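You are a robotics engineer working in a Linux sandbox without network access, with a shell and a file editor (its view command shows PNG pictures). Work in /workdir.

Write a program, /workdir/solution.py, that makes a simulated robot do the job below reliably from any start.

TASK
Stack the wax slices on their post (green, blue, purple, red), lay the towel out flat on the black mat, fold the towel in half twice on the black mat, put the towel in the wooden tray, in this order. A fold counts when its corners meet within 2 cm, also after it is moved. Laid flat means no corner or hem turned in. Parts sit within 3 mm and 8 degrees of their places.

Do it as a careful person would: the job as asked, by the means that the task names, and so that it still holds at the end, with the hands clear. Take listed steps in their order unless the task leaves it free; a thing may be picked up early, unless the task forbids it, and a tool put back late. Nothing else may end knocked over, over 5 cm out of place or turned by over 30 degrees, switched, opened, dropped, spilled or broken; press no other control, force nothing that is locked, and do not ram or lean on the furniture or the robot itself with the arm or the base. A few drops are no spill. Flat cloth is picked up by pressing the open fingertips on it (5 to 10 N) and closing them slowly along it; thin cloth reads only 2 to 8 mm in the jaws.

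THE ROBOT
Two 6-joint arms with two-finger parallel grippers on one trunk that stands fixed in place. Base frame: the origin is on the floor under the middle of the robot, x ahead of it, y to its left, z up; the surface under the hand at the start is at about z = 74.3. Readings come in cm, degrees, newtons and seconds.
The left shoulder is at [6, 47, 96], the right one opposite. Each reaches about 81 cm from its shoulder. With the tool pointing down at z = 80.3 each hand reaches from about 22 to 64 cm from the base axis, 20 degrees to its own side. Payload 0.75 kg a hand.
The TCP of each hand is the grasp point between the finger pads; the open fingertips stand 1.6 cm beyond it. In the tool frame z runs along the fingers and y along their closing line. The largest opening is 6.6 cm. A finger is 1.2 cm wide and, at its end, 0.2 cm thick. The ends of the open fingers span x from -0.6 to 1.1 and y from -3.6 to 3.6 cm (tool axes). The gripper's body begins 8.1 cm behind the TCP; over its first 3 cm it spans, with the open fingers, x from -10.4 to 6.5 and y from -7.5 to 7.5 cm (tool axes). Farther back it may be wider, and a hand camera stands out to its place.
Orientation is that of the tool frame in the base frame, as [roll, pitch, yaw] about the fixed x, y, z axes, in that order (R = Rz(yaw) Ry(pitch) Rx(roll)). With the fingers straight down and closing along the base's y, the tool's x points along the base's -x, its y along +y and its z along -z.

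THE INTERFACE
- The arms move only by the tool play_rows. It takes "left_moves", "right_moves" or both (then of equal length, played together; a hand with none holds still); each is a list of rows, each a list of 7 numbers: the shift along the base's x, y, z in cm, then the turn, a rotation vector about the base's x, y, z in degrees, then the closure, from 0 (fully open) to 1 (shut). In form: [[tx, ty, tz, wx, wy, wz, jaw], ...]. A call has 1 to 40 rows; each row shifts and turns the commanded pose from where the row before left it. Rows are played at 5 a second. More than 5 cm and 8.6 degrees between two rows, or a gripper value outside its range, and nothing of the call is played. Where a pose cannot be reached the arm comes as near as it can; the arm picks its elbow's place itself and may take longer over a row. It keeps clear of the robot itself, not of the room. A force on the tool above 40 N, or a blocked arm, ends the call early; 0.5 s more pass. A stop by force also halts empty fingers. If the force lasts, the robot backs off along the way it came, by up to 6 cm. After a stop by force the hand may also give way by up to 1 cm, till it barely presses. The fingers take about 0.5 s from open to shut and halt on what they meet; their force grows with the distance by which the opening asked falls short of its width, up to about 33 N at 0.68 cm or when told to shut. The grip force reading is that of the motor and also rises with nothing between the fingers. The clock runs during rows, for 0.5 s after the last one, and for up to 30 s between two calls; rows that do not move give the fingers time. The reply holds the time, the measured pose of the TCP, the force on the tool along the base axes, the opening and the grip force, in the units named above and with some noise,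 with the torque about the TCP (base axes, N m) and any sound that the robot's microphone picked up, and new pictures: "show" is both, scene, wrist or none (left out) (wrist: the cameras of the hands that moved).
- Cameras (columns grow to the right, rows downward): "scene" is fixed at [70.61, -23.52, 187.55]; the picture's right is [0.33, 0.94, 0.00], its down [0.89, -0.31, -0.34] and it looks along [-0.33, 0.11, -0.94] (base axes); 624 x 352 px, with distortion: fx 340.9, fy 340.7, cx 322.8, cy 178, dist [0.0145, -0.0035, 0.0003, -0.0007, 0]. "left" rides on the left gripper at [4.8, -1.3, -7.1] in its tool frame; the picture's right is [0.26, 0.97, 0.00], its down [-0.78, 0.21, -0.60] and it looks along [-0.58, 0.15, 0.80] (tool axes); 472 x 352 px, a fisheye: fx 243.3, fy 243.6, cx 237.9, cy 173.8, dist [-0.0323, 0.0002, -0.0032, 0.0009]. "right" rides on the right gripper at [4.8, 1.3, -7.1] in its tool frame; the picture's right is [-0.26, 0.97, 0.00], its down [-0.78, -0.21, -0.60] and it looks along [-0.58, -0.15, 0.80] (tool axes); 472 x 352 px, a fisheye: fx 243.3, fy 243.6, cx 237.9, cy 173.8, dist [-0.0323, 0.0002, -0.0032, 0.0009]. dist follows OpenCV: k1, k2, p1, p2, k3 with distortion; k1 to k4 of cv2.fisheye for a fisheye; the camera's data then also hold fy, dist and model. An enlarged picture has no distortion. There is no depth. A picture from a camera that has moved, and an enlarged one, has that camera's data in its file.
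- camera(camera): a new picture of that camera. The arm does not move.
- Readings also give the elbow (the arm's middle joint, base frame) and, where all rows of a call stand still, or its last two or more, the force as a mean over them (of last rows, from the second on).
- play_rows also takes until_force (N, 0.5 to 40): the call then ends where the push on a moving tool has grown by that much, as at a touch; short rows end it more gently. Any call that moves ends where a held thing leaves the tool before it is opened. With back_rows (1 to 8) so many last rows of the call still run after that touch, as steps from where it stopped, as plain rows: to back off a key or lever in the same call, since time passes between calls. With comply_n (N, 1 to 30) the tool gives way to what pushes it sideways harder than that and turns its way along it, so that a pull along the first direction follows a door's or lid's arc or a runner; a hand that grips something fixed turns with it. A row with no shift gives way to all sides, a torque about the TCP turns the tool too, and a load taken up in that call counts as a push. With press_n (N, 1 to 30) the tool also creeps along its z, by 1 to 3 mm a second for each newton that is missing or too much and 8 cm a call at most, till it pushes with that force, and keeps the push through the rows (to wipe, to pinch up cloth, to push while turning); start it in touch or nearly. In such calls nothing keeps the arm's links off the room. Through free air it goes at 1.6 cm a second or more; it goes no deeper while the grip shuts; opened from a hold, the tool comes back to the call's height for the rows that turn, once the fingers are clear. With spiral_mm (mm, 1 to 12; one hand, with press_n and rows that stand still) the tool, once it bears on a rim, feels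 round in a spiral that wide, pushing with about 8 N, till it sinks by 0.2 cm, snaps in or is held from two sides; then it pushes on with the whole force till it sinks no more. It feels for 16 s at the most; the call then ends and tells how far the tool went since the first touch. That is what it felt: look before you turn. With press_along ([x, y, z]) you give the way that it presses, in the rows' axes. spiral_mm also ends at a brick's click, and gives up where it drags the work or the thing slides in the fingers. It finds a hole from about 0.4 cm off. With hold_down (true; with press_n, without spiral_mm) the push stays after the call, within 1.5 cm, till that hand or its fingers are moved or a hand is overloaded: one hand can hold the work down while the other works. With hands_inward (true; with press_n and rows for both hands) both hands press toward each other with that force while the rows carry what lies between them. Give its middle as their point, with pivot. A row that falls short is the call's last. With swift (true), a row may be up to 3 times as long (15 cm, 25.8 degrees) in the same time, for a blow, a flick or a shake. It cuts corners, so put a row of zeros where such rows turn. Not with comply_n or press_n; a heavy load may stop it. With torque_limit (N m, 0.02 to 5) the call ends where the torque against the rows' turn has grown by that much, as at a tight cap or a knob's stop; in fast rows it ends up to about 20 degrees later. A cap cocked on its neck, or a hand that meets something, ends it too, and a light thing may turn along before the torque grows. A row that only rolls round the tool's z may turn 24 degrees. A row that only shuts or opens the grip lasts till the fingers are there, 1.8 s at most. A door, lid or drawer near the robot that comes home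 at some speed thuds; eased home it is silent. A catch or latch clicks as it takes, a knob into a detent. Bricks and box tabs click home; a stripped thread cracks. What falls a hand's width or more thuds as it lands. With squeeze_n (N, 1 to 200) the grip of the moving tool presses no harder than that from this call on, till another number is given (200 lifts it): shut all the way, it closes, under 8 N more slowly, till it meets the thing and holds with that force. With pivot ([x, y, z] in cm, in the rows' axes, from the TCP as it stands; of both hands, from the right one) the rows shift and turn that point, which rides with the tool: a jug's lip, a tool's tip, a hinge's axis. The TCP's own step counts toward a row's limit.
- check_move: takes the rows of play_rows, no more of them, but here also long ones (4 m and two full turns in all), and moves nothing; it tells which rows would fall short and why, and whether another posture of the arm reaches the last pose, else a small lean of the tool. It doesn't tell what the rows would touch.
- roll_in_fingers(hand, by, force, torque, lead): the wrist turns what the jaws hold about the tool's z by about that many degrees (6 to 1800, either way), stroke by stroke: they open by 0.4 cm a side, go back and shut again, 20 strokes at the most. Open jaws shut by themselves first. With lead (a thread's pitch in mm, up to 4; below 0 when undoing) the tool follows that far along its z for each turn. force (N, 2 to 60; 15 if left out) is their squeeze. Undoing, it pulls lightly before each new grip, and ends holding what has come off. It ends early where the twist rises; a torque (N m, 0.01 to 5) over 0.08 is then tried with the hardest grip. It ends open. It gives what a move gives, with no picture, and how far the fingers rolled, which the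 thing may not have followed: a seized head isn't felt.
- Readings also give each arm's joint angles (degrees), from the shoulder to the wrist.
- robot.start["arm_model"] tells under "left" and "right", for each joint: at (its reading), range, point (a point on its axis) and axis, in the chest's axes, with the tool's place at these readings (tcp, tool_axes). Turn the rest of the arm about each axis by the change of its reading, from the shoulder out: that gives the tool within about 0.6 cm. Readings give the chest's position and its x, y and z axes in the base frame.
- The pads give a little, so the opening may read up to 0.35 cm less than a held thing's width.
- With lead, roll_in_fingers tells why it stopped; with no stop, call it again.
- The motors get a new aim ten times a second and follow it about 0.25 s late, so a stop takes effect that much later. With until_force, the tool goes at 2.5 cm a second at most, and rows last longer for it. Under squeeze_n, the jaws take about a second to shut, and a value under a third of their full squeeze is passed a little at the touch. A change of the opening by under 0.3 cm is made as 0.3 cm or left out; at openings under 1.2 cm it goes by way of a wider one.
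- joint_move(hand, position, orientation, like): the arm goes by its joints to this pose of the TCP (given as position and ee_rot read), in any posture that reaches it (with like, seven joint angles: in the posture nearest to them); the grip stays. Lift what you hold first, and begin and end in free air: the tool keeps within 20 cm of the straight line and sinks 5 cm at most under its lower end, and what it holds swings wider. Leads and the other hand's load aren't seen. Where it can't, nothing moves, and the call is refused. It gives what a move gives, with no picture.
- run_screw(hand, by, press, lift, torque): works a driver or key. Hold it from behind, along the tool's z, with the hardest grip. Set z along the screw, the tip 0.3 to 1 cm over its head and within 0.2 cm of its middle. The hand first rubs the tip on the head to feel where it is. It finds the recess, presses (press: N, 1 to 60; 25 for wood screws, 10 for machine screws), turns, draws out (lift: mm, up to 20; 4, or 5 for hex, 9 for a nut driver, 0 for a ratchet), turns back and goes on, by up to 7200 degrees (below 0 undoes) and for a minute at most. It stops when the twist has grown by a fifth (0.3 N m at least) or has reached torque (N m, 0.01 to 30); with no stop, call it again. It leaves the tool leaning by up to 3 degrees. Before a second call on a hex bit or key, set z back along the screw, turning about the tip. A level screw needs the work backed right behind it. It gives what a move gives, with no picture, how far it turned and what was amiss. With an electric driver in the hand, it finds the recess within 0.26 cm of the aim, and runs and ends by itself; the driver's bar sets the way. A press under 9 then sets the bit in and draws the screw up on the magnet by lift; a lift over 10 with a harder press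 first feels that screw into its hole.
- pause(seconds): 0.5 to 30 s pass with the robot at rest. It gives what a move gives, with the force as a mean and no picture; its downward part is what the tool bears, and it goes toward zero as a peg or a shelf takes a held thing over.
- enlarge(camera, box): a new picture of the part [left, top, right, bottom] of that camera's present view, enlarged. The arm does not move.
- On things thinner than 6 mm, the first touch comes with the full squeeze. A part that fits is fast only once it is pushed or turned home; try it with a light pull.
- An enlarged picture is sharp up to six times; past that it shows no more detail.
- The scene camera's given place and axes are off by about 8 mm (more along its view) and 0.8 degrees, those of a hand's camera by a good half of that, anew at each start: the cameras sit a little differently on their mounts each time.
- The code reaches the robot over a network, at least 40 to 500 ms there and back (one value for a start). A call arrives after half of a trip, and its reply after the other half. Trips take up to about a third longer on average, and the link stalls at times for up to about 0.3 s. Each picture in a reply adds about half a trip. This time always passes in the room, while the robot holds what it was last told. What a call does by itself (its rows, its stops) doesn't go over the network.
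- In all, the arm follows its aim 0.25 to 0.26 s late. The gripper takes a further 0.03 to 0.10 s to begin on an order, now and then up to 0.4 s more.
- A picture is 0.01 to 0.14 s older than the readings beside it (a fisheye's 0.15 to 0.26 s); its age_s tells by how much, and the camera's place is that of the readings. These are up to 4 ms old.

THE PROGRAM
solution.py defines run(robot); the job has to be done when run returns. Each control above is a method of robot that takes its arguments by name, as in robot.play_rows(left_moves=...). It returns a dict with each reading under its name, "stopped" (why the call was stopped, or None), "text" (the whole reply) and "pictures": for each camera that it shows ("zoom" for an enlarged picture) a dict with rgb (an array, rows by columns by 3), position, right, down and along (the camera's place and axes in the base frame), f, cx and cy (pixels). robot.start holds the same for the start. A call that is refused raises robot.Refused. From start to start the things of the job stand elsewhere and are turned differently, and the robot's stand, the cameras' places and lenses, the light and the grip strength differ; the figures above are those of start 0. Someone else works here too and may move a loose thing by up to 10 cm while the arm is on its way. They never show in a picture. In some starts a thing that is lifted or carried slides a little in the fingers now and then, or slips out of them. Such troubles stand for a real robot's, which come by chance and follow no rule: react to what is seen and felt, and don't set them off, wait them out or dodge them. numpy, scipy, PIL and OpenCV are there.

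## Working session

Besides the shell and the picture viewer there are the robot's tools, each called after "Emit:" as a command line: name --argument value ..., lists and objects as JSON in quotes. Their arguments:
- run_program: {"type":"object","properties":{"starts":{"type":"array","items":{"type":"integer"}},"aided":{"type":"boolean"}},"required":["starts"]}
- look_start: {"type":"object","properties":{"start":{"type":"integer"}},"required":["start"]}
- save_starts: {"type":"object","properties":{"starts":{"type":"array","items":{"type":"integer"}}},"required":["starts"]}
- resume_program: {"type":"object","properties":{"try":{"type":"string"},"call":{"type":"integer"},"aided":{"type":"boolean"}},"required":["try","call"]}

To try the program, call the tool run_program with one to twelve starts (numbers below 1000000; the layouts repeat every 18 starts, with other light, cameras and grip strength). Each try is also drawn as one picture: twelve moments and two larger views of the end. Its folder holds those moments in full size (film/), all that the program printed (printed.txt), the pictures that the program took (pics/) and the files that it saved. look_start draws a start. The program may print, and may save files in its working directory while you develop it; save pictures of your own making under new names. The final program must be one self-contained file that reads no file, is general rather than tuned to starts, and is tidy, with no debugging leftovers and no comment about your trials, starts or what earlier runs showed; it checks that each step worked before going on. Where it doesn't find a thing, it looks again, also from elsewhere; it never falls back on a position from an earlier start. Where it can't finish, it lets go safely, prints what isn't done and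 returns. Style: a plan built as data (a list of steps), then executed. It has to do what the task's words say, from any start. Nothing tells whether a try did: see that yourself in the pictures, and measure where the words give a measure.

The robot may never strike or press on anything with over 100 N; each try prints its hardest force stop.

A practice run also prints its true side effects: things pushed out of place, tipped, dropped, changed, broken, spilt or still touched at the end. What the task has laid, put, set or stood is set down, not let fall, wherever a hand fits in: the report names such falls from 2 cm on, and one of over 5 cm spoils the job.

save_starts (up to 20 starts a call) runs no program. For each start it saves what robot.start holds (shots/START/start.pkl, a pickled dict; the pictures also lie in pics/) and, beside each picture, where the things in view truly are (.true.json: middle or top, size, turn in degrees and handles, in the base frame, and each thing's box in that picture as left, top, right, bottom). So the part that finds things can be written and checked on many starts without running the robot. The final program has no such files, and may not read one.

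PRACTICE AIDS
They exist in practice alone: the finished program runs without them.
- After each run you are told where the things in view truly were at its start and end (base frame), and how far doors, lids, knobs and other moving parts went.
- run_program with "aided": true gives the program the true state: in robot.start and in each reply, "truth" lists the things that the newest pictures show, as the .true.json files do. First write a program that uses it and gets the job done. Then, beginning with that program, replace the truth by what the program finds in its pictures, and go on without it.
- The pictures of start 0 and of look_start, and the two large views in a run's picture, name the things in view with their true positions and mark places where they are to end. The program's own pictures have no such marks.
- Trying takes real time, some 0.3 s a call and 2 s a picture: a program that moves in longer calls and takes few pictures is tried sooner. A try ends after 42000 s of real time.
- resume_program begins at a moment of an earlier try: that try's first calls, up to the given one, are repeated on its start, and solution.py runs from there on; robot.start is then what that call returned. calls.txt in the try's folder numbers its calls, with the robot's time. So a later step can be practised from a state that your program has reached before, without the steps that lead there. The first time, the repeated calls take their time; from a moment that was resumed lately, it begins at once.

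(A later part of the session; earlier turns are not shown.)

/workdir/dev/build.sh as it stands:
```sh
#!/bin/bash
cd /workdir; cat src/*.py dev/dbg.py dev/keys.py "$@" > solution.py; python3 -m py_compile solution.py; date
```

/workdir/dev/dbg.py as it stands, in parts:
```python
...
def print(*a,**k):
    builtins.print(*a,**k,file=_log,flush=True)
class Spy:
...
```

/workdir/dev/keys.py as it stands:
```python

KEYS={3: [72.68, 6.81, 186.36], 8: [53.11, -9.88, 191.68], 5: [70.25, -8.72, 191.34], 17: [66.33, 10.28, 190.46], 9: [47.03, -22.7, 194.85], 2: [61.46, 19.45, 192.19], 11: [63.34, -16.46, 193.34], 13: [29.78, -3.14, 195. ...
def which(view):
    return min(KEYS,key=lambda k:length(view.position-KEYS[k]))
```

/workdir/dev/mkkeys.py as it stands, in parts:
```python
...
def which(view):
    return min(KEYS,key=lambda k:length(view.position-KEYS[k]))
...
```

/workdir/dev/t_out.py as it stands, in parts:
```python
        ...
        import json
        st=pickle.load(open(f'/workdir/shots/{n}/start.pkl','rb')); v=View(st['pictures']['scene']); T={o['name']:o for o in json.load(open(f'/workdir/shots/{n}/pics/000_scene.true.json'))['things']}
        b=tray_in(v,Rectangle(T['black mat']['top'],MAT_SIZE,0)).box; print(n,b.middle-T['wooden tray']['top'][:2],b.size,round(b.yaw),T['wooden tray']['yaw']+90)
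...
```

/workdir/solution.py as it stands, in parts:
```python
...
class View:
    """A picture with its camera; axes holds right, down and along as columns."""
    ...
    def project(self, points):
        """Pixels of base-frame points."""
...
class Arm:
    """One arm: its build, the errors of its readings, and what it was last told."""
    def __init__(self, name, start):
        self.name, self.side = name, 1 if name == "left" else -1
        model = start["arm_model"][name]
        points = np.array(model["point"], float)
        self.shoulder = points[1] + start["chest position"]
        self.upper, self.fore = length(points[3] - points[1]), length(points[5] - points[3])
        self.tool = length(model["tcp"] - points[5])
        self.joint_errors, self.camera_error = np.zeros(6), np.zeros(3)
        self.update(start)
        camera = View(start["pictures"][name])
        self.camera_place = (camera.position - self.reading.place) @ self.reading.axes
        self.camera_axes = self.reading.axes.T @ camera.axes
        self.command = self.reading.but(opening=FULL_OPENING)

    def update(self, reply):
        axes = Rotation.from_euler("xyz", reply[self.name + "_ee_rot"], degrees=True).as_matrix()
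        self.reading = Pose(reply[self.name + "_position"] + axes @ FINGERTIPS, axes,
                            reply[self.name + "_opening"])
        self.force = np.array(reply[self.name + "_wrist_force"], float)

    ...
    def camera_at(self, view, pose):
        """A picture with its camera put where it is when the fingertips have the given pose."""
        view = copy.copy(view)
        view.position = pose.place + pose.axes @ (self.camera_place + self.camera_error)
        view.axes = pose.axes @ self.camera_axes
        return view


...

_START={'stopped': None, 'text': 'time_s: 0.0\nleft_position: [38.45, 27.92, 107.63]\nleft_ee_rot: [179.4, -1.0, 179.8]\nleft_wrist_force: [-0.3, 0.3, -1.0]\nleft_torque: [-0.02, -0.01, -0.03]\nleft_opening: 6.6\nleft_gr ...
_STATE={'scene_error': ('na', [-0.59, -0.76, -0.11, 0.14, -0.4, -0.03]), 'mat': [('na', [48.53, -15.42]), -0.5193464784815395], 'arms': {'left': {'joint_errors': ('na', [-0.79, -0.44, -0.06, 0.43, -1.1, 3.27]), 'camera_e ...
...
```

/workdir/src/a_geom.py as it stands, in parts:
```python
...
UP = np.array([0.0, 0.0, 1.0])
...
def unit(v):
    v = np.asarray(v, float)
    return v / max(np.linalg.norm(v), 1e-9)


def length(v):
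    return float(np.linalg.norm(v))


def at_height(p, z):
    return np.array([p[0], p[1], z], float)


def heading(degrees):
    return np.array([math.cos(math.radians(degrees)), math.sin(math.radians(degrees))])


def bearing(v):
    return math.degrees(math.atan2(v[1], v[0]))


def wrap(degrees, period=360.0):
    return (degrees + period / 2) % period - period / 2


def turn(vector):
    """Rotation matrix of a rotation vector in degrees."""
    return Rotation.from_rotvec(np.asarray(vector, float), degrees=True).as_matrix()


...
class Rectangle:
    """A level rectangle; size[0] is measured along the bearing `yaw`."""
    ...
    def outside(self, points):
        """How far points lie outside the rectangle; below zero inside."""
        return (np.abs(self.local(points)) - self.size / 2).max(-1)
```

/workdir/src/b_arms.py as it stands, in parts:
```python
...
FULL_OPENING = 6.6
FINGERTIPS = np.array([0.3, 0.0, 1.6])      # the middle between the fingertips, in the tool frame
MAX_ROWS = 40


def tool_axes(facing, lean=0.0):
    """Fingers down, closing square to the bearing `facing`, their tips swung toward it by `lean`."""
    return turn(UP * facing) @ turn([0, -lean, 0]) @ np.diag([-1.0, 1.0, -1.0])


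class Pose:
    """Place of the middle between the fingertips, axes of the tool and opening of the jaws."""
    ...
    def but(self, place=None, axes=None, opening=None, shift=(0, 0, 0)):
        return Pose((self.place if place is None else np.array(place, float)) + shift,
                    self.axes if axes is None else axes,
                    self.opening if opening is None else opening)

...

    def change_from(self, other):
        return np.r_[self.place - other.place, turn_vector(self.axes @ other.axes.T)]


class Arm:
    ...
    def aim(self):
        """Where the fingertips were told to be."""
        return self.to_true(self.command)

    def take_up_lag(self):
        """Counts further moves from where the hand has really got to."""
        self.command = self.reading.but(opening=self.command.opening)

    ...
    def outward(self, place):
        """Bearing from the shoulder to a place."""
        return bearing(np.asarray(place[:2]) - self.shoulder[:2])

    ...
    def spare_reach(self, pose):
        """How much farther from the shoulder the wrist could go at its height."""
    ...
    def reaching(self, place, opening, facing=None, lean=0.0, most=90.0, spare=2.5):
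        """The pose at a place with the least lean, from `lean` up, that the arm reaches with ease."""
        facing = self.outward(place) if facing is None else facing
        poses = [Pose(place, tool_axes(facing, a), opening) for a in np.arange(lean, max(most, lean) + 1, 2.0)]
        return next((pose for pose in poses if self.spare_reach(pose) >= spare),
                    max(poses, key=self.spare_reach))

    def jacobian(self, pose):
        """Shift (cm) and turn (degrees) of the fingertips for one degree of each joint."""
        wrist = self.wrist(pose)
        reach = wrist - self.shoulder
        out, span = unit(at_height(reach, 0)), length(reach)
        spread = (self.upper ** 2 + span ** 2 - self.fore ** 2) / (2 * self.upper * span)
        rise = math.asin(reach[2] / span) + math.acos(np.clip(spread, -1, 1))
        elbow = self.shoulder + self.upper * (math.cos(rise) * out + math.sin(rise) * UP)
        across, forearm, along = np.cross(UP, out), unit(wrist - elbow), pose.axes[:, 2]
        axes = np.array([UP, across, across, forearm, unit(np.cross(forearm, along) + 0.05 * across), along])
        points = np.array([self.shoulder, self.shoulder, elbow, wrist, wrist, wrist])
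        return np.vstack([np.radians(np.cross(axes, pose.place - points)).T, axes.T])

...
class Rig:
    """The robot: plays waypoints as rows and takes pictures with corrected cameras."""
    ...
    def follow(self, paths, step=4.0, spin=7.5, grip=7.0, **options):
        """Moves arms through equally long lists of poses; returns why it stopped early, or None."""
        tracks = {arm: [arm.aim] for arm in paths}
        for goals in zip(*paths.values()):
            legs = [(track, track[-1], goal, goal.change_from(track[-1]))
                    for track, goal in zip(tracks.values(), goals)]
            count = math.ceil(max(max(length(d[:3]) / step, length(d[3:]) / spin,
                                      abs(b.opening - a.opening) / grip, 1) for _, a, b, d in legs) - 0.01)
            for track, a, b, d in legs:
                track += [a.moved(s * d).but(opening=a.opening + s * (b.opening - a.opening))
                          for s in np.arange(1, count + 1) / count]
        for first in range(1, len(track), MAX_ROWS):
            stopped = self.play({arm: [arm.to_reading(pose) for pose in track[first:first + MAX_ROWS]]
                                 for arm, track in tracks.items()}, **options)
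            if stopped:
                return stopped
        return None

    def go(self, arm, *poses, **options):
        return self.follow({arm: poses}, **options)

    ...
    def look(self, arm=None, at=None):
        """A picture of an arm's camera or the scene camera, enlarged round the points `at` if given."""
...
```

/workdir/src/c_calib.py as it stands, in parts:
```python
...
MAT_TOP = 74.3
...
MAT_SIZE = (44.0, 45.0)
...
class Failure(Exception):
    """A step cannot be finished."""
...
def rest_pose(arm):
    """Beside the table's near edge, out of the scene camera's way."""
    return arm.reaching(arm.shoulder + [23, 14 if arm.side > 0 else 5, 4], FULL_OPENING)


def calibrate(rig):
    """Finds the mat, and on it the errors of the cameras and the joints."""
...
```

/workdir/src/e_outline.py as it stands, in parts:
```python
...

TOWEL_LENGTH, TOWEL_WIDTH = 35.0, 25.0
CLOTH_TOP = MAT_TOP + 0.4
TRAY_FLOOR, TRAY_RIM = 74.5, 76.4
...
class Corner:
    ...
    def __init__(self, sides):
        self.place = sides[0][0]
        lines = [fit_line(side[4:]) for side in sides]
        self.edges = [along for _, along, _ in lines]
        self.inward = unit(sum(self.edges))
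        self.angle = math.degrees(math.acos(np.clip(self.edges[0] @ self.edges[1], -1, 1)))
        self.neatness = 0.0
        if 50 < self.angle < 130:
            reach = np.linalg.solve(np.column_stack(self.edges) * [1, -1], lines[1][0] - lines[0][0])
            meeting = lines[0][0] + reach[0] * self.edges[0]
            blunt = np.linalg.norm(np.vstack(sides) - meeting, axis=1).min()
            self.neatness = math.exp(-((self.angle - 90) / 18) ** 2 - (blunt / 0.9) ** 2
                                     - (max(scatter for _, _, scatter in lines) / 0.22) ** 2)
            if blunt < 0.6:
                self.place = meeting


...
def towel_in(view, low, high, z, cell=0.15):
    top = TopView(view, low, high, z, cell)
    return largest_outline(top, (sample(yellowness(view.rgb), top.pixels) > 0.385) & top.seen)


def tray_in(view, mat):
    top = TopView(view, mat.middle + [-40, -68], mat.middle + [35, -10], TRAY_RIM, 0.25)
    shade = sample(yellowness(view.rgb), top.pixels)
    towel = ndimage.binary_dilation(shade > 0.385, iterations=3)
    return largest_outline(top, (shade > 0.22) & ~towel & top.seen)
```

View /workdir/dev/m.png

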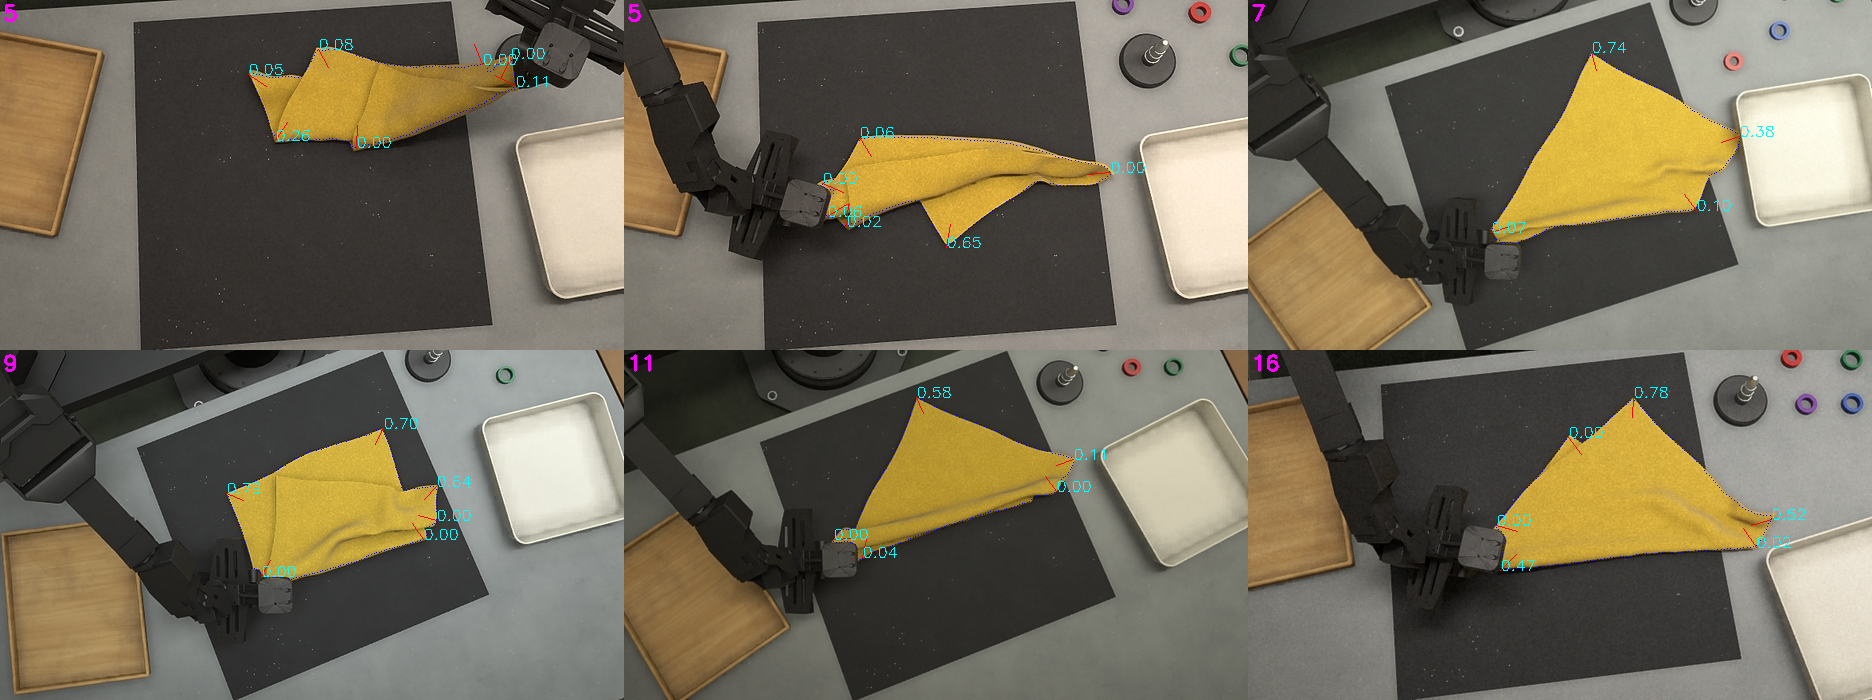

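```bash
cd /workdir && python3 - <<'EOF'
import re,glob,numpy as np
C=[]
for f in glob.glob('runs/*/log.txt')+glob.glob('runs/*/printed.txt'):
    for m in re.findall(r'\[\[[-\d., ]+\], \[[-\d., ]+\], \[[-\d., ]+\], \[[-\d., ]+\]\]',open(f).read()):
        c=np.array(eval(m))
        if c.shape==(4,3): C.append(c)
C=np.array(C)
for a,b in ((0,1),(2,3),(1,2),(0,3),(0,2),(1,3)): print(a,b,np.unique(np.linalg.norm(C[:,a]-C[:,b],axis=1).round(1))[-6:])
EOF
```

```text
0 1 [27.1 27.2 27.3 27.5 27.6 28. ]
2 3 [25.2 25.8 26.  26.3 26.5 28.2]
1 2 [33.2 33.3 33.4 33.5 33.9 34.1]
0 3 [33.9 34.4 34.7 34.8 35.1 35.4]
0 2 [44.2 44.3 44.4 44.5 44.8 45.7]
1 3 [27.9 28.3 31.5 32.3 35.9 37.5]
```

```bash
cd /workdir && sed -i 's/TOWEL_LENGTH, TOWEL_WIDTH = 35.0, 25.0/TOWEL_LENGTH, TOWEL_WIDTH = 35.5, 28.0/; s/(self.angle - 90) \/ 18/(self.angle - 87) \/ 18/' src/e_outline.py
python3 - <<'EOF'
s=open('/workdir/src/b_arms.py').read()
s=s.replace('''MAX_ROWS = 40
''','''HAND_BOXES = np.array([[[-1.2, -3.5, -4.0], [1.2, 3.5, 0.0]],          # from FINGERTIPS, in the tool frame
                       [[-2.8, -5.5, -9.7], [2.8, 5.5, -4.0]],
                       [[-10.7, -7.5, -15.0], [6.5, 7.5, -8.7]]])
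MAX_ROWS = 40
''')
s=s.replace('''    def change_from(self, other):''','''    def clearance(self, points):
        """The least distance from the hand to any of the points."""
        local = ((points - self.place) @ self.axes)[:, None]
        return np.maximum(HAND_BOXES[:, 0] - local, local - HAND_BOXES[:, 1]).max(-1).min()

    def change_from(self, other):''')
s=s.replace('''    def jacobian(self, pose):''','''    def viewing(self, point, distance, swing=0.0):
        """A pose in which the hand's camera has a point at that distance in the free part of its picture."""
        for lean in range(0, 70, 2):
            axes = tool_axes(self.outward(point) + swing, lean)
            pose = Pose(point - axes @ (self.camera_place + distance * unit([-0.22, 0, 1])), axes, FULL_OPENING)
            if self.spare_reach(pose) >= 3:
                break
        return pose

    def jacobian(self, pose):''')
s=s.replace('''    def go(self, arm''','''    def clearance(self, pose):
        return min((pose.clearance(points) for points in self.obstacles.values()), default=math.inf)

    def go(self, arm''')
open('/workdir/src/b_arms.py','w').write(s)
EOF
cat > src/f_towel.py <<'EOF'


# ---------------------------------------------------------------- handling cloth

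PINCH_OPENING = 3.8
BITE = 3.1          # how far inside a tip or an edge the inner finger lands


def holds_cloth(arm):
    return arm.command.opening == 0 and 0.06 < arm.reading.opening


def park(rig):
    """Takes both hands up and out of the scene camera's way."""
    rig.follow({arm: [arm.aim.but(place=at_height(arm.aim.place, max(arm.aim.place[2], 89))), rest_pose(arm)]
                for arm in rig.arms}, step=4.5)


def look_at_mat(rig):
    """The outline of the towel on and round the mat, or None."""
    low, high = rig.mat.middle - 29, rig.mat.middle + 29
    view = rig.look(at=[at_height(corner, MAT_TOP) for corner in Rectangle(rig.mat.middle, (48, 52), 0).corners])
    return towel_in(view, low, high, CLOTH_TOP)


def pinch_pose(rig, arm, tip, inward, facing, bite=BITE, opening=PINCH_OPENING):
    """(cost, pose) for pinching cloth at a tip, closing along `inward` and facing as asked as far as can be."""
    best = (math.inf, None)
    for way in (-90, 90):
        for skew in range(-60, 61, 10):
            along = heading(bearing(inward) + skew)
            place = at_height(tip + bite * unit(inward + 0.6 * along) - opening / 2 * along, CLOTH_TOP)
            pose = arm.reaching(place, opening, bearing(along) + way, most=42)
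            roll = abs(wrap(pose.facing - arm.outward(place)))
            if arm.spare_reach(pose) > 0.8 and roll < 150 and rig.clearance(pose) > 1.2:
                cost = (skew / 45) ** 2 + (wrap(pose.facing - facing) / 150) ** 2 + 2 * (1 + pose.axes[2, 2])
                best = min(best, (cost, pose), key=lambda option: option[0])
    return best


def pinch(rig, poses, over=12.0):
    """Presses open fingertips on the cloth, shuts them and lifts a little; tells whether all hands hold it."""
    rig.follow({arm: [pose.but(shift=over * UP), pose.but(shift=5 * UP), pose.but(shift=4 * UP)]
                for arm, pose in poses.items()}, step=4.5)
    for arm in poses:
        arm.take_up_lag()
    rig.follow({arm: [pose.but(shift=-0.7 * UP)] for arm, pose in poses.items()}, step=1.6)
    rig.follow({arm: [arm.aim] * 2 + [arm.aim.but(opening=0)] * 3 for arm in poses}, press_n=PRESS, squeeze_n=30)
    if any(arm.reading.opening > 1 for arm in poses):
        rig.follow({arm: [arm.aim] * 2 for arm in poses})
    rig.follow({arm: [arm.aim.but(shift=5 * UP)] for arm in poses}, step=1.7)
    for arm in poses:
        arm.take_up_lag()
    return all(holds_cloth(arm) for arm in poses)


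def set_down(rig, poses, outward, height=0.6):
    """Lowers held cloth onto the poses and lets go, stroking each tip outward."""
    for arm in poses:
        arm.take_up_lag()
    paths = {}
    for arm, pose in poses.items():
        out, low = at_height(outward[arm], 0), pose.but(shift=height * UP)
        paths[arm] = [low, low, low.but(shift=1.0 * out, opening=2.5),
                      low.but(shift=4 * out + 0.5 * UP, opening=2.5), low.but(shift=4 * out + 7 * UP, opening=2.5)]
    rig.follow(paths, step=1.3, grip=1.3)


def let_go(rig):
    """Lowers what the hands hold to the table and opens them."""
    for arm in rig.arms:
        if holds_cloth(arm):
            rig.go(arm, arm.reaching(at_height(arm.pose.place, CLOTH_TOP + 3), 0, arm.pose.facing, most=45), step=3)
    rig.follow({arm: [arm.aim.but(opening=4.0)] * 2 for arm in rig.arms})
    park(rig)


# ---------------------------------------------------------------- laying the towel flat

def near_edge(rig):
    return rig.mat.middle[0] - MAT_SIZE[0] / 2


def middle_line(rig):
    """The y, as nearly between the arms as can be, on which the towel's length fits on the mat."""
    return np.clip(0, rig.mat.middle[1] - 2.5, rig.mat.middle[1] + 2.5)


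def pick_from_heap(rig, attempt):
    """Pinches the towel where it lies bunched, near its border; returns the arm that holds it, or None."""
    heap = towel_in(rig.look(), (10, -70), (100, 90), 76.5, 0.4)
    if heap is None:
        raise Failure("the towel is not to be seen")
    arm = rig.left if heap.box.middle[1] > 0 else rig.right
    rig.go(arm, arm.viewing(at_height(heap.box.middle, 76.5), 36), step=4.5)
    rig.go(arm, arm.aim)
    heap = towel_in(rig.look(arm), heap.box.middle - 28, heap.box.middle + 28, 76.5, 0.2)
    if heap is None:
        return None
    inner = Rectangle(heap.box.middle, np.maximum(heap.box.size - INSET - 0.6 * attempt, 0.5), heap.box.yaw)
    spot = min(inner.corners, key=lambda corner: length(corner - arm.shoulder[:2]))
    pose = arm.reaching(at_height(spot, CLOTH_TOP), 3.8, bearing(inner.middle - spot), most=30)
    return arm if pinch(rig, {arm: pose}) else None


def trail(rig, arm):
    """Lets the towel hang from one hand and draws it over the mat, so that its lowest corner trails."""
    here, near = arm.pose.place, near_edge(rig)
    start = np.array([near + 7, -arm.side * 19 + 0.4 * rig.mat.middle[1], MAT_TOP + 45])
    end = np.array([near + 21, arm.side * 17 + 0.6 * rig.mat.middle[1], MAT_TOP + 15])
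    way = [arm.reaching(at_height(here, 98), 0, lean=20), arm.reaching(at_height(here, 126), 0, lean=50),
           arm.reaching([min(here[0], near + 26), rig.mat.middle[1] / 2, 125], 0, lean=50),
           *[arm.reaching(start, 0, lean=40)] * 3, arm.reaching(end, 0, lean=20)]
    return None if rig.go(arm, *way, step=3.8) else unit((end - start)[:2])


def pick_tail(rig, arm, drawn):
    """Pinches the trailing end of the towel."""
    for _ in range(3):
        towel = look_at_mat(rig)
        if towel is None or not towel.corners:
            return False
        options = [(*pinch_pose(rig, arm, corner.place, corner.inward, -arm.side * 20), corner)
                   for corner in towel.corners]
        _, pose, _ = min(options, key=lambda o: o[0] + o[2].place @ drawn - 5 * o[2].neatness)
        if pose is None:
            return False
        if pinch(rig, {arm: pose}):
            return True
        rig.go(arm, arm.aim.but(shift=8 * UP), rest_pose(arm))
    return False


def pair_merit(a, b):
    """How likely two tips are the ends of one of the towel's edges, best of a long one."""
    span, way = length(b.place - a.place), unit(b.place - a.place)
    merit = 1.2 * math.exp(-((span - TOWEL_LENGTH + 1) / 6) ** 2) + span / 100
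    for corner, toward in ((a, way), (b, -way)):
        off = min(abs(wrap(bearing(edge) - bearing(toward))) for edge in corner.edges)
        merit += corner.neatness * (0.6 + math.exp(-(off / 22) ** 2)) + (150 - corner.angle) / 300
    return merit


def choose_pair(rig, towel):
    """Pinch poses for both hands at the two most promising tips of the towel, or None."""
    best, choice = -math.inf, None
    for a in towel.corners:
        for b in towel.corners:
            across = a.place - b.place
            if length(across) < 20 or abs(wrap(bearing(across) - 90)) > 85:
                continue
            (left_cost, left), (right_cost, right) = (
                pinch_pose(rig, arm, corner.place, corner.inward, bearing(across) - 90 - arm.side * 80)
                for arm, corner in zip(rig.arms, (a, b)))
            merit = pair_merit(a, b) - 0.12 * (left_cost + right_cost)
            if merit > best:
                best, choice = merit, {rig.left: left, rig.right: right}
    return choice


def abreast(rig, waypoints):
    """Paths of both hands through (x, height over the mat, distance between the hands, turn toward each other)."""
    return {arm: [arm.reaching([x, middle_line(rig) + arm.side * span / 2, MAT_TOP + height], 0, -arm.side * facing,
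                               lean=min(height, 20)) for x, height, span, facing in waypoints] for arm in rig.arms}


def hand_span(rig):
    return length(rig.left.pose.place - rig.right.pose.place)


def stretch_and_lay(rig):
    """Holds the towel up between both hands, draws it taut and drags it onto the mat."""
    near, span = near_edge(rig), max(hand_span(rig) - 4, 17)
    x = np.clip((rig.left.pose.place[0] + rig.right.pose.place[0]) / 2, near + 6, near + 18)
    rig.follow({arm: [arm.aim.but(shift=5 * UP), *path] for arm, path in
                abreast(rig, [(x, 30, span - 1, 80), (near + 3, 35, span - 1, 80), (near + 3, 35, span + 1, 80)]).items()})
    rig.follow(abreast(rig, [(near + 3, 35, 43, 80)]), step=0.5, until_force=PULL)
    span = hand_span(rig)
    print("TAUT", span)
    rig.look()
    hang = TOWEL_LENGTH if span < 28 else TOWEL_WIDTH
    span, end = min(span - 1.0, 36), near + hang + 0.5
    rig.follow(abreast(rig, [(near - 6, hang + 3, span, 80), (near - 6, hang, span, 80), (near + 7, hang - 9, span, 75),
                             (end - 7, 7, span, 55), (end - 1.5, 3, span, 45)]), step=3)
    rig.look()
    poses = {arm: path[0] for arm, path in abreast(rig, [(end, 0.4, span, 45)]).items()}
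    set_down(rig, poses, {arm: heading(arm.side * 40) for arm in rig.arms})


def lies_flat(rig, towel):
    """Whether the outline is the whole towel's, with four square corners, all on the mat."""
    corners = [corner for corner in towel.corners if corner.neatness > 0.35]
    print("FLAT?", towel.box.size, towel.box.yaw, towel.area, [(c.place, round(c.neatness, 2)) for c in towel.corners])
    return (len(corners) == 4 and towel.area > 0.94 * TOWEL_LENGTH * TOWEL_WIDTH
            and rig.mat.outside(towel.points).max() < 0)


def lay_flat(rig):
    misses = 0
    for _ in range(6):
        park(rig)
        towel = look_at_mat(rig)
        if towel and lies_flat(rig, towel):
            return towel
        pair = towel and rig.mat.outside(towel.box.middle) < 0 and choose_pair(rig, towel)
        if pair:
            held = pinch(rig, pair)
        else:
            arm = pick_from_heap(rig, misses)
            misses += arm is None
            drawn = arm and trail(rig, arm)
            held = drawn is not None and pick_tail(rig, rig.arms[arm is rig.left], drawn)
        if held:
            stretch_and_lay(rig)
        else:
            let_go(rig)
    raise Failure("the towel does not lie flat")


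# ---------------------------------------------------------------- folding

def own_corners(towel):
    """The tips at the corners of a rectangular outline along y: far right, far left, near left, near right."""
    box = Rectangle(towel.box.middle, towel.box.size, 90 + wrap(towel.box.yaw - 90, 180))
    return [min(towel.corners, key=lambda tip: length(tip.place - corner)) for corner in box.corners]


def first_fold(rig, towel):
    far_right, far_left, near_left, near_right = own_corners(towel)
    ends = {rig.left: (far_left, near_left), rig.right: (far_right, near_right)}
    poses = {arm: pinch_pose(rig, arm, a.place, a.inward, -arm.side * 45)[1] for arm, (a, _) in ends.items()}
    if None in poses.values() or not pinch(rig, poses):
        return False
    paths, goals = {}, {}
    for arm, (a, b) in ends.items():
        start, goal = arm.pose.place, at_height(b.place + (BITE - 0.8) * b.inward, CLOTH_TOP + 0.4)
        facing = poses[arm].facing
        swing = wrap(bearing(b.inward) - arm.side * 90 - facing)
        paths[arm] = [arm.reaching(at_height(start + s * (goal - start), MAT_TOP + height), 0, facing + s * swing)
                      for s, height in ((0.2, 7.5), (0.5, 10), (0.78, 7), (0.96, 3))]
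        goals[arm] = arm.reaching(goal, 0, facing + swing)
    rig.follow(paths, step=2)
    set_down(rig, goals, {arm: -b.inward for arm, (_, b) in ends.items()})
    return True


def second_fold(rig, towel):
    arm = rig.right
    far_right, far_left, near_left, near_right = (corner.place for corner in own_corners(towel))
    start, goal = (far_right + near_right) / 2, (far_left + near_left) / 2
    way = unit(goal - start)
    _, pose = pinch_pose(rig, arm, start, way, 0, bite=BITE2, opening=BITE2 + 1)
    if pose is None or not pinch(rig, {arm: pose}):
        return False
    pose = pose.but(opening=0)
    drag = next(d for d in range(20) if arm.spare_reach(pose.but(place=at_height(goal + (2 - d) * way, CLOTH_TOP))) > 1)
    print("DRAG", drag)
    if drag:
        rig.go(arm, pose.but(place=at_height(start - (drag - 4.5) * way, MAT_TOP + 6)), step=2)
        goal = goal - drag * way
        towel = look_at_mat(rig)
        goal = np.mean([min((c.place for c in towel.corners), key=lambda p: length(p - corner + drag * way))
                        for corner in (far_left, near_left)], 0)
    rig.go(arm, *[pose.but(place=at_height(goal - back * way, MAT_TOP + height))
                  for back, height in ((26, 10), (17, 12.5), (9, 8), (3.5, 3.8))], step=2)
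    rig.look(arm)
    set_down(rig, {arm: pose.but(place=at_height(goal - (BITE2 - 0.8) * way, CLOTH_TOP + 1.2))}, {arm: way})
    return True


def put_in_tray(rig, towel):
    arm = rig.right
    tray = tray_in(rig.look(), rig.mat).box
    far_right, far_left, near_left, near_right = (corner.place for corner in own_corners(towel))
    closed, loose = (far_right + near_right) / 2, (far_left + near_left) / 2
    start, other = (closed, loose) if CLOSED else (loose, closed)
    _, pose = pinch_pose(rig, arm, start, unit(other - start), 0, bite=4.0, opening=5.2)
    if pose is None or not pinch(rig, {arm: pose}):
        return False
    way = heading(tray.yaw + 180 * CLOSED)
    rig.go(arm, arm.aim.but(place=at_height((start + other) / 2, MAT_TOP + 14)),
           arm.reaching(at_height((start + other) / 2, MAT_TOP + 21), 0, 0), step=2.5)
    rig.look(arm)
    rig.go(arm, *[arm.reaching(at_height(tray.middle + s * way, TRAY_FLOOR + height), 0, tray.yaw - 90)
                  for s, height in ((-8, 20), (-8, 16), (-3, 11), (2, 6), (5, 3.5))], step=2.5)
    rig.look(arm)
    set_down(rig, {arm: arm.aim.but(place=at_height(tray.middle + 5.5 * way, TRAY_FLOOR + 1.5))}, {arm: way})
    return True
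EOF
cat > dev/e7.py <<'EOF'
def run(robot):
    global PRESS,INSET,PULL,BITE2,CLOSED
    robot=Spy(robot); rig=Rig(robot); n=which(rig.lenses['scene'])
    PRESS=(5,8)[n%2]; INSET=6.5; PULL=(5,7,9)[n%3]; BITE2=(3.1,3.8)[n//2%2]; CLOSED=n//4%2
    calibrate(rig); print('mat',rig.mat.middle,TRUTH['black mat']['top'],PRESS,PULL,BITE2,CLOSED)
    rig.obstacles['post']=np.array([at_height(TRUTH['stepped ring post']['centre'],z) for z in (76,78,80,82,83.5)])
    try: towel=lay_flat(rig)
    except Failure as f: builtins.print(f); return
    for step in (first_fold,second_fold,put_in_tray):
        print('STEP',step.__name__)
        for k in range(2):
            ok=step(rig,towel)
            if ok: park(rig)
            else: let_go(rig)
            if ok and step is put_in_tray: break
            towel=look_at_mat(rig); lies_flat(rig,towel)
            if ok: break
        else: return
    c=np.array(TRUTH['wooden tray'].get('top') or TRUTH['wooden tray']['centre']); rig.look(at=[c+[a,b,0] for a in (-15,15) for b in (-15,15)])
EOF
dev/build.sh dev/e7.py
```

```text
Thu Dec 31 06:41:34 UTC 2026
```

```bash
cd /workdir && cat > dev/mock.py <<'EOF'
# kinematic dry run of solution.py: checks code paths, row limits and reach
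import sys,os,pickle,json,numpy as np,cv2
os.makedirs('/tmp/mock',exist_ok=True); os.chdir('/tmp/mock'); sys.path.insert(0,'/workdir')
import solution as S
from scipy.spatial.transform import Rotation as R
class Robot:
    class Refused(Exception): pass
    def __init__(s,n):
        s.start=pickle.load(open(f'/workdir/shots/{n}/start.pkl','rb')); s.T=json.load(open(f'/workdir/shots/{n}/pics/000_scene.true.json'))['things']
        s.start['truth']=s.T; s.r=dict(s.start); s.mat=S.Rectangle([o for o in s.T if o['name']=='black mat'][0]['top'],(44,45),0); s.state=0; s.n=n
        s.arms={a:S.Arm(a,s.start) for a in ('left','right')}
    def towel(s):
        n=s.mat.middle[0]-22;y=np.clip(0,s.mat.middle[1]-2.5,s.mat.middle[1]+2.5); Q=lambda x,dy,a,b:S.Rectangle((n+x,y+dy),(a,b),0).corners
        return [S.Rectangle(s.mat.middle+[10,38],(19,19),5).corners,[[n+10,y-12],[n+16,y-10],[n+22,y+15],[n+9,y-5]],[[n+28,y-20],[n+28,y+20],[n+7,y+5]],Q(16,0,28,35.5),Q(9,0,14,35.5),Q(9,-8,14,35.5),Q(9,0,14,18)][min(s.state,6)]
    def play_rows(s,**k):
        for a in ('left','right'):
            for row in k.get(a+'_moves',[]):
                assert np.linalg.norm(row[:3])<=5*(3 if k.get('swift') else 1) and np.linalg.norm(row[3:6])<=8.6*(3 if k.get('swift') else 1),row
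                if k.get('until_force') and np.linalg.norm(np.subtract(s.r['left_position'],s.r['right_position']))>33: break
                s.r[a+'_position']=np.add(s.r[a+'_position'],row[:3]); s.r[a+'_ee_rot']=(R.from_rotvec(row[3:6],degrees=True)*R.from_euler('xyz',s.r[a+'_ee_rot'],degrees=True)).as_euler('xyz',degrees=True)
                o=max(6.6*(1-row[6]),.4)
                if o==.4<s.r[a+'_opening'] and (a=='right' or s.state==0): s.state+=1
                if o>.4==s.r[a+'_opening'] and s.state==5: s.state+=1
                s.r[a+'_opening']=o; A=s.arms[a]; A.update(s.r); p=A.reading
                if A.spare_reach(p)<0 or abs(S.wrap(p.facing-A.outward(p.place)))>168: print('REACH',s.n,s.state,a,p.place,round(p.facing),round(A.spare_reach(p),1))
        s.r['time_s']=round(s.r['time_s']+.8+.2*len(k.get('left_moves') or k['right_moves']),1)
        return dict(s.r)
    def camera(s,camera,box=None):
        p=dict(s.start['pictures'][camera])
        if camera!='scene':
            A=s.arms[camera]; v=A.camera_at(S.View(p),A.reading); p.update(position=v.position,right=v.axes[:,0],down=v.axes[:,1],along=v.axes[:,2])
        if box:
            h,w=p['rgb'].shape[:2]; z=min(w/(box[2]-box[0]),h/(box[3]-box[1])); p.update(f=p['f']*z,fy=p['f']*z,cx=w/2+z*(p['cx']-(box[0]+box[2])/2),cy=h/2+z*(p['cy']-(box[1]+box[3])/2))
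        v=S.View(p); im=np.full_like(p['rgb'],150); t=[o for o in s.T if 'tray' in o['name']][0]
        for P,c,z in ((s.mat.corners,(50,50,50),74.3),(S.Rectangle(t['top'],(25,21),t['yaw']+90).corners,(180,140,88),76.4),(s.towel(),(200,160,55),74.7)):
            cv2.fillPoly(im,[np.int32(v.project([S.at_height(q,z) for q in P])*16)],c,cv2.LINE_AA,4)
        p['rgb']=im; return dict(pictures={'zoom' if box else camera:p})
    enlarge=camera
for n in map(int,sys.argv[1:]):
    r=Robot(n)
    def cal(rig): rig.mat=r.mat; rig.follow({a:[S.rest_pose(a)] for a in rig.arms})
    S.calibrate=cal; S.run(r); print(n,'done',r.state,r.r['time_s'])
EOF
python3 dev/mock.py 0 11 16 2 13 2>&1 | tail -40
```

```text
  reply = self.robot.play_rows(**rows, **options)
REACH 0 6 right [35.56  5.45 76.5 ] 0 -0.4
REACH 0 6 right [35.55  5.95 76.5 ] 0 -0.9
REACH 0 6 right [35.55  6.95 76.67] 0 -1.7
REACH 0 6 right [35.55  7.95 76.83] 0 -2.6
REACH 0 6 right [35.55  8.95 77.  ] 0 -3.4
REACH 0 6 right [35.55  8.95 78.3 ] 0 -3.3
REACH 0 6 right [35.55  8.95 79.6 ] 0 -3.3
REACH 0 6 right [35.55  8.95 80.9 ] 0 -3.3
REACH 0 6 right [35.55  8.95 82.2 ] 0 -3.4
REACH 0 6 right [35.55  8.95 83.5 ] 0 -3.5
REACH 0 6 right [35.55  8.95 86.25] 0 -4.0
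REACH 0 6 right [35.55  8.95 89.  ] 0 -4.6
REACH 0 6 right [35.    4.7  89.92] 1 -0.9
0 done 7 153.8
REACH 11 2 right [58.  -8.8 81.3] 55 -0.8
REACH 11 2 right [59.83 -8.8  79.97] 52 -0.6
REACH 11 2 right [61.67 -8.8  78.63] 48 -0.5
REACH 11 2 right [63.5 -8.8 77.3] 45 -0.6
REACH 11 3 right [58.   -8.16 81.3 ] 55 -1.2
REACH 11 3 right [59.83 -8.16 79.97] 52 -0.9
REACH 11 3 right [61.67 -8.16 78.63] 48 -0.8
REACH 11 3 right [63.5  -8.16 77.3 ] 45 -0.9
REACH 11 3 right [63.71 -9.27 77.01] 45 -0.2
Traceback (most recent call last):
  File "/workdir/dev/mock.py", line 42, in <module>
    S.calibrate=cal; S.run(r); print(n,'done',r.state,r.r['time_s'])
                     ~~~~~^^^
  File "/workdir/solution.py", line 940, in run
    ok=step(rig,towel)
  File "/workdir/solution.py", line 833, in first_fold
    rig.follow(paths, step=2)
    ~~~~~~~~~~^^^^^^^^^^^^^^^
  File "/workdir/solution.py", line 319, in follow
    stopped = self.play({arm: [arm.to_reading(pose) for pose in track[first:first + MAX_ROWS]]
  File "/workdir/solution.py", line 903, in play
    print(f"  #{self.robot.calls} t={r['time_s']} rt={time.time()-_t0:.0f} {a.name[0]} n={len(p)} at {a.pose.place} f={a.pose.facing:.0f} l={math.degrees(math.acos(-a.pose.axes[2,2])):.0f} err {a.reading.change_from(p[-1])} F {a.force} op {a.reading.opening} gf {r[a.name+'_gripper_force']}",o or '',extra or '')
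                                                                                                                                                          ~~~~~~~~~^^^^^^^^^^^^^^^^^^^
ValueError: math domain error
```

```bash
cd /workdir && python3 - <<'EOF'
s=open('src/b_arms.py').read()
s=s.replace('''    def viewing(self''','''    def within_reach(self, pose):
        """The pose, tipped away from the shoulder as far as it takes to reach it."""
        across = np.cross(at_height(heading(self.outward(pose.place)), 0), UP)
        for tip in range(0, 42, 2):
            tipped = pose.but(axes=turn(tip * across) @ pose.axes)
            if self.spare_reach(tipped) >= 0.5:
                return tipped
        return pose

    def viewing(self''')
s=s.replace('''        for goals in zip(*paths.values()):
''','''        for goals in zip(*[map(arm.within_reach, path) for arm, path in paths.items()]):
''')
open('src/b_arms.py','w').write(s)
s=open('dev/dbg.py').read().replace("math.acos(-a.pose.axes[2,2])","math.acos(min(1,-a.pose.axes[2,2]))"); open('dev/dbg.py','w').write(s)
s=open('dev/mock.py').read()
s=s.replace("""        for a in ('left','right'):
            for row in k.get(a+'_moves',[]):
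""","""        s.r['stopped']=None
        for i in range(40):
            for a,row in [(a,k[a+'_moves'][i]) for a in ('left','right') if len(k.get(a+'_moves',[]))>i]:
""").replace(">33: break",">33: s.r['stopped']='touch'; break")
open('dev/mock.py','w').write(s)
EOF
dev/build.sh dev/e7.py; python3 dev/mock.py 0 11 16 2 13 2>&1 | tail -40
```

```text
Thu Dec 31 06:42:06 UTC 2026
/workdir/solution.py:347: UserWarning: Gimbal lock detected. Setting third angle to zero since it is not possible to uniquely determine all angles.
  reply = self.robot.play_rows(**rows, **options)
0 done 7 151.8
Traceback (most recent call last):
  File "/workdir/dev/mock.py", line 43, in <module>
    S.calibrate=cal; S.run(r); print(n,'done',r.state,r.r['time_s'])
                     ~~~~~^^^
  File "/workdir/solution.py", line 949, in run
    ok=step(rig,towel)
  File "/workdir/solution.py", line 856, in second_fold
    drag = next(d for d in range(20) if arm.spare_reach(pose.but(place=at_height(goal + (2 - d) * way, CLOTH_TOP))) > 1)
StopIteration
```

```bash
cd /workdir && sed -i 's/-arm.side \* 19 + 0.4 \* rig.mat.middle\[1\]/-arm.side * 17 + 0.3 * rig.mat.middle[1]/; s/for d in range(20) if \(.*\) > 1)/for d in range(30) if \1 > -3.5)/' src/f_towel.py; dev/build.sh dev/e7.py; python3 dev/mock.py 0 11 16 2 13 2>&1 | tail -40; grep "DRAG\|TAUT" /tmp/mock/log.txt
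```

```text
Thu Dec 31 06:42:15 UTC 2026
/workdir/solution.py:347: UserWarning: Gimbal lock detected. Setting third angle to zero since it is not possible to uniquely determine all angles.
  reply = self.robot.play_rows(**rows, **options)
0 done 7 150.6
11 done 7 154.2
16 done 7 147.8
2 done 7 151.8
13 done 7 153.6
TAUT 32.63345804923027
TAUT 32.85792367722456
DRAG 9
TAUT 32.950612419927445
TAUT 32.82654093559778
DRAG 18
TAUT 32.72538332484275
TAUT 32.69788493116934
DRAG 0
TAUT 32.67187891684222
TAUT 32.87163331923031
DRAG 12
TAUT 32.938611612166696
TAUT 32.64196733330252
DRAG 12
```

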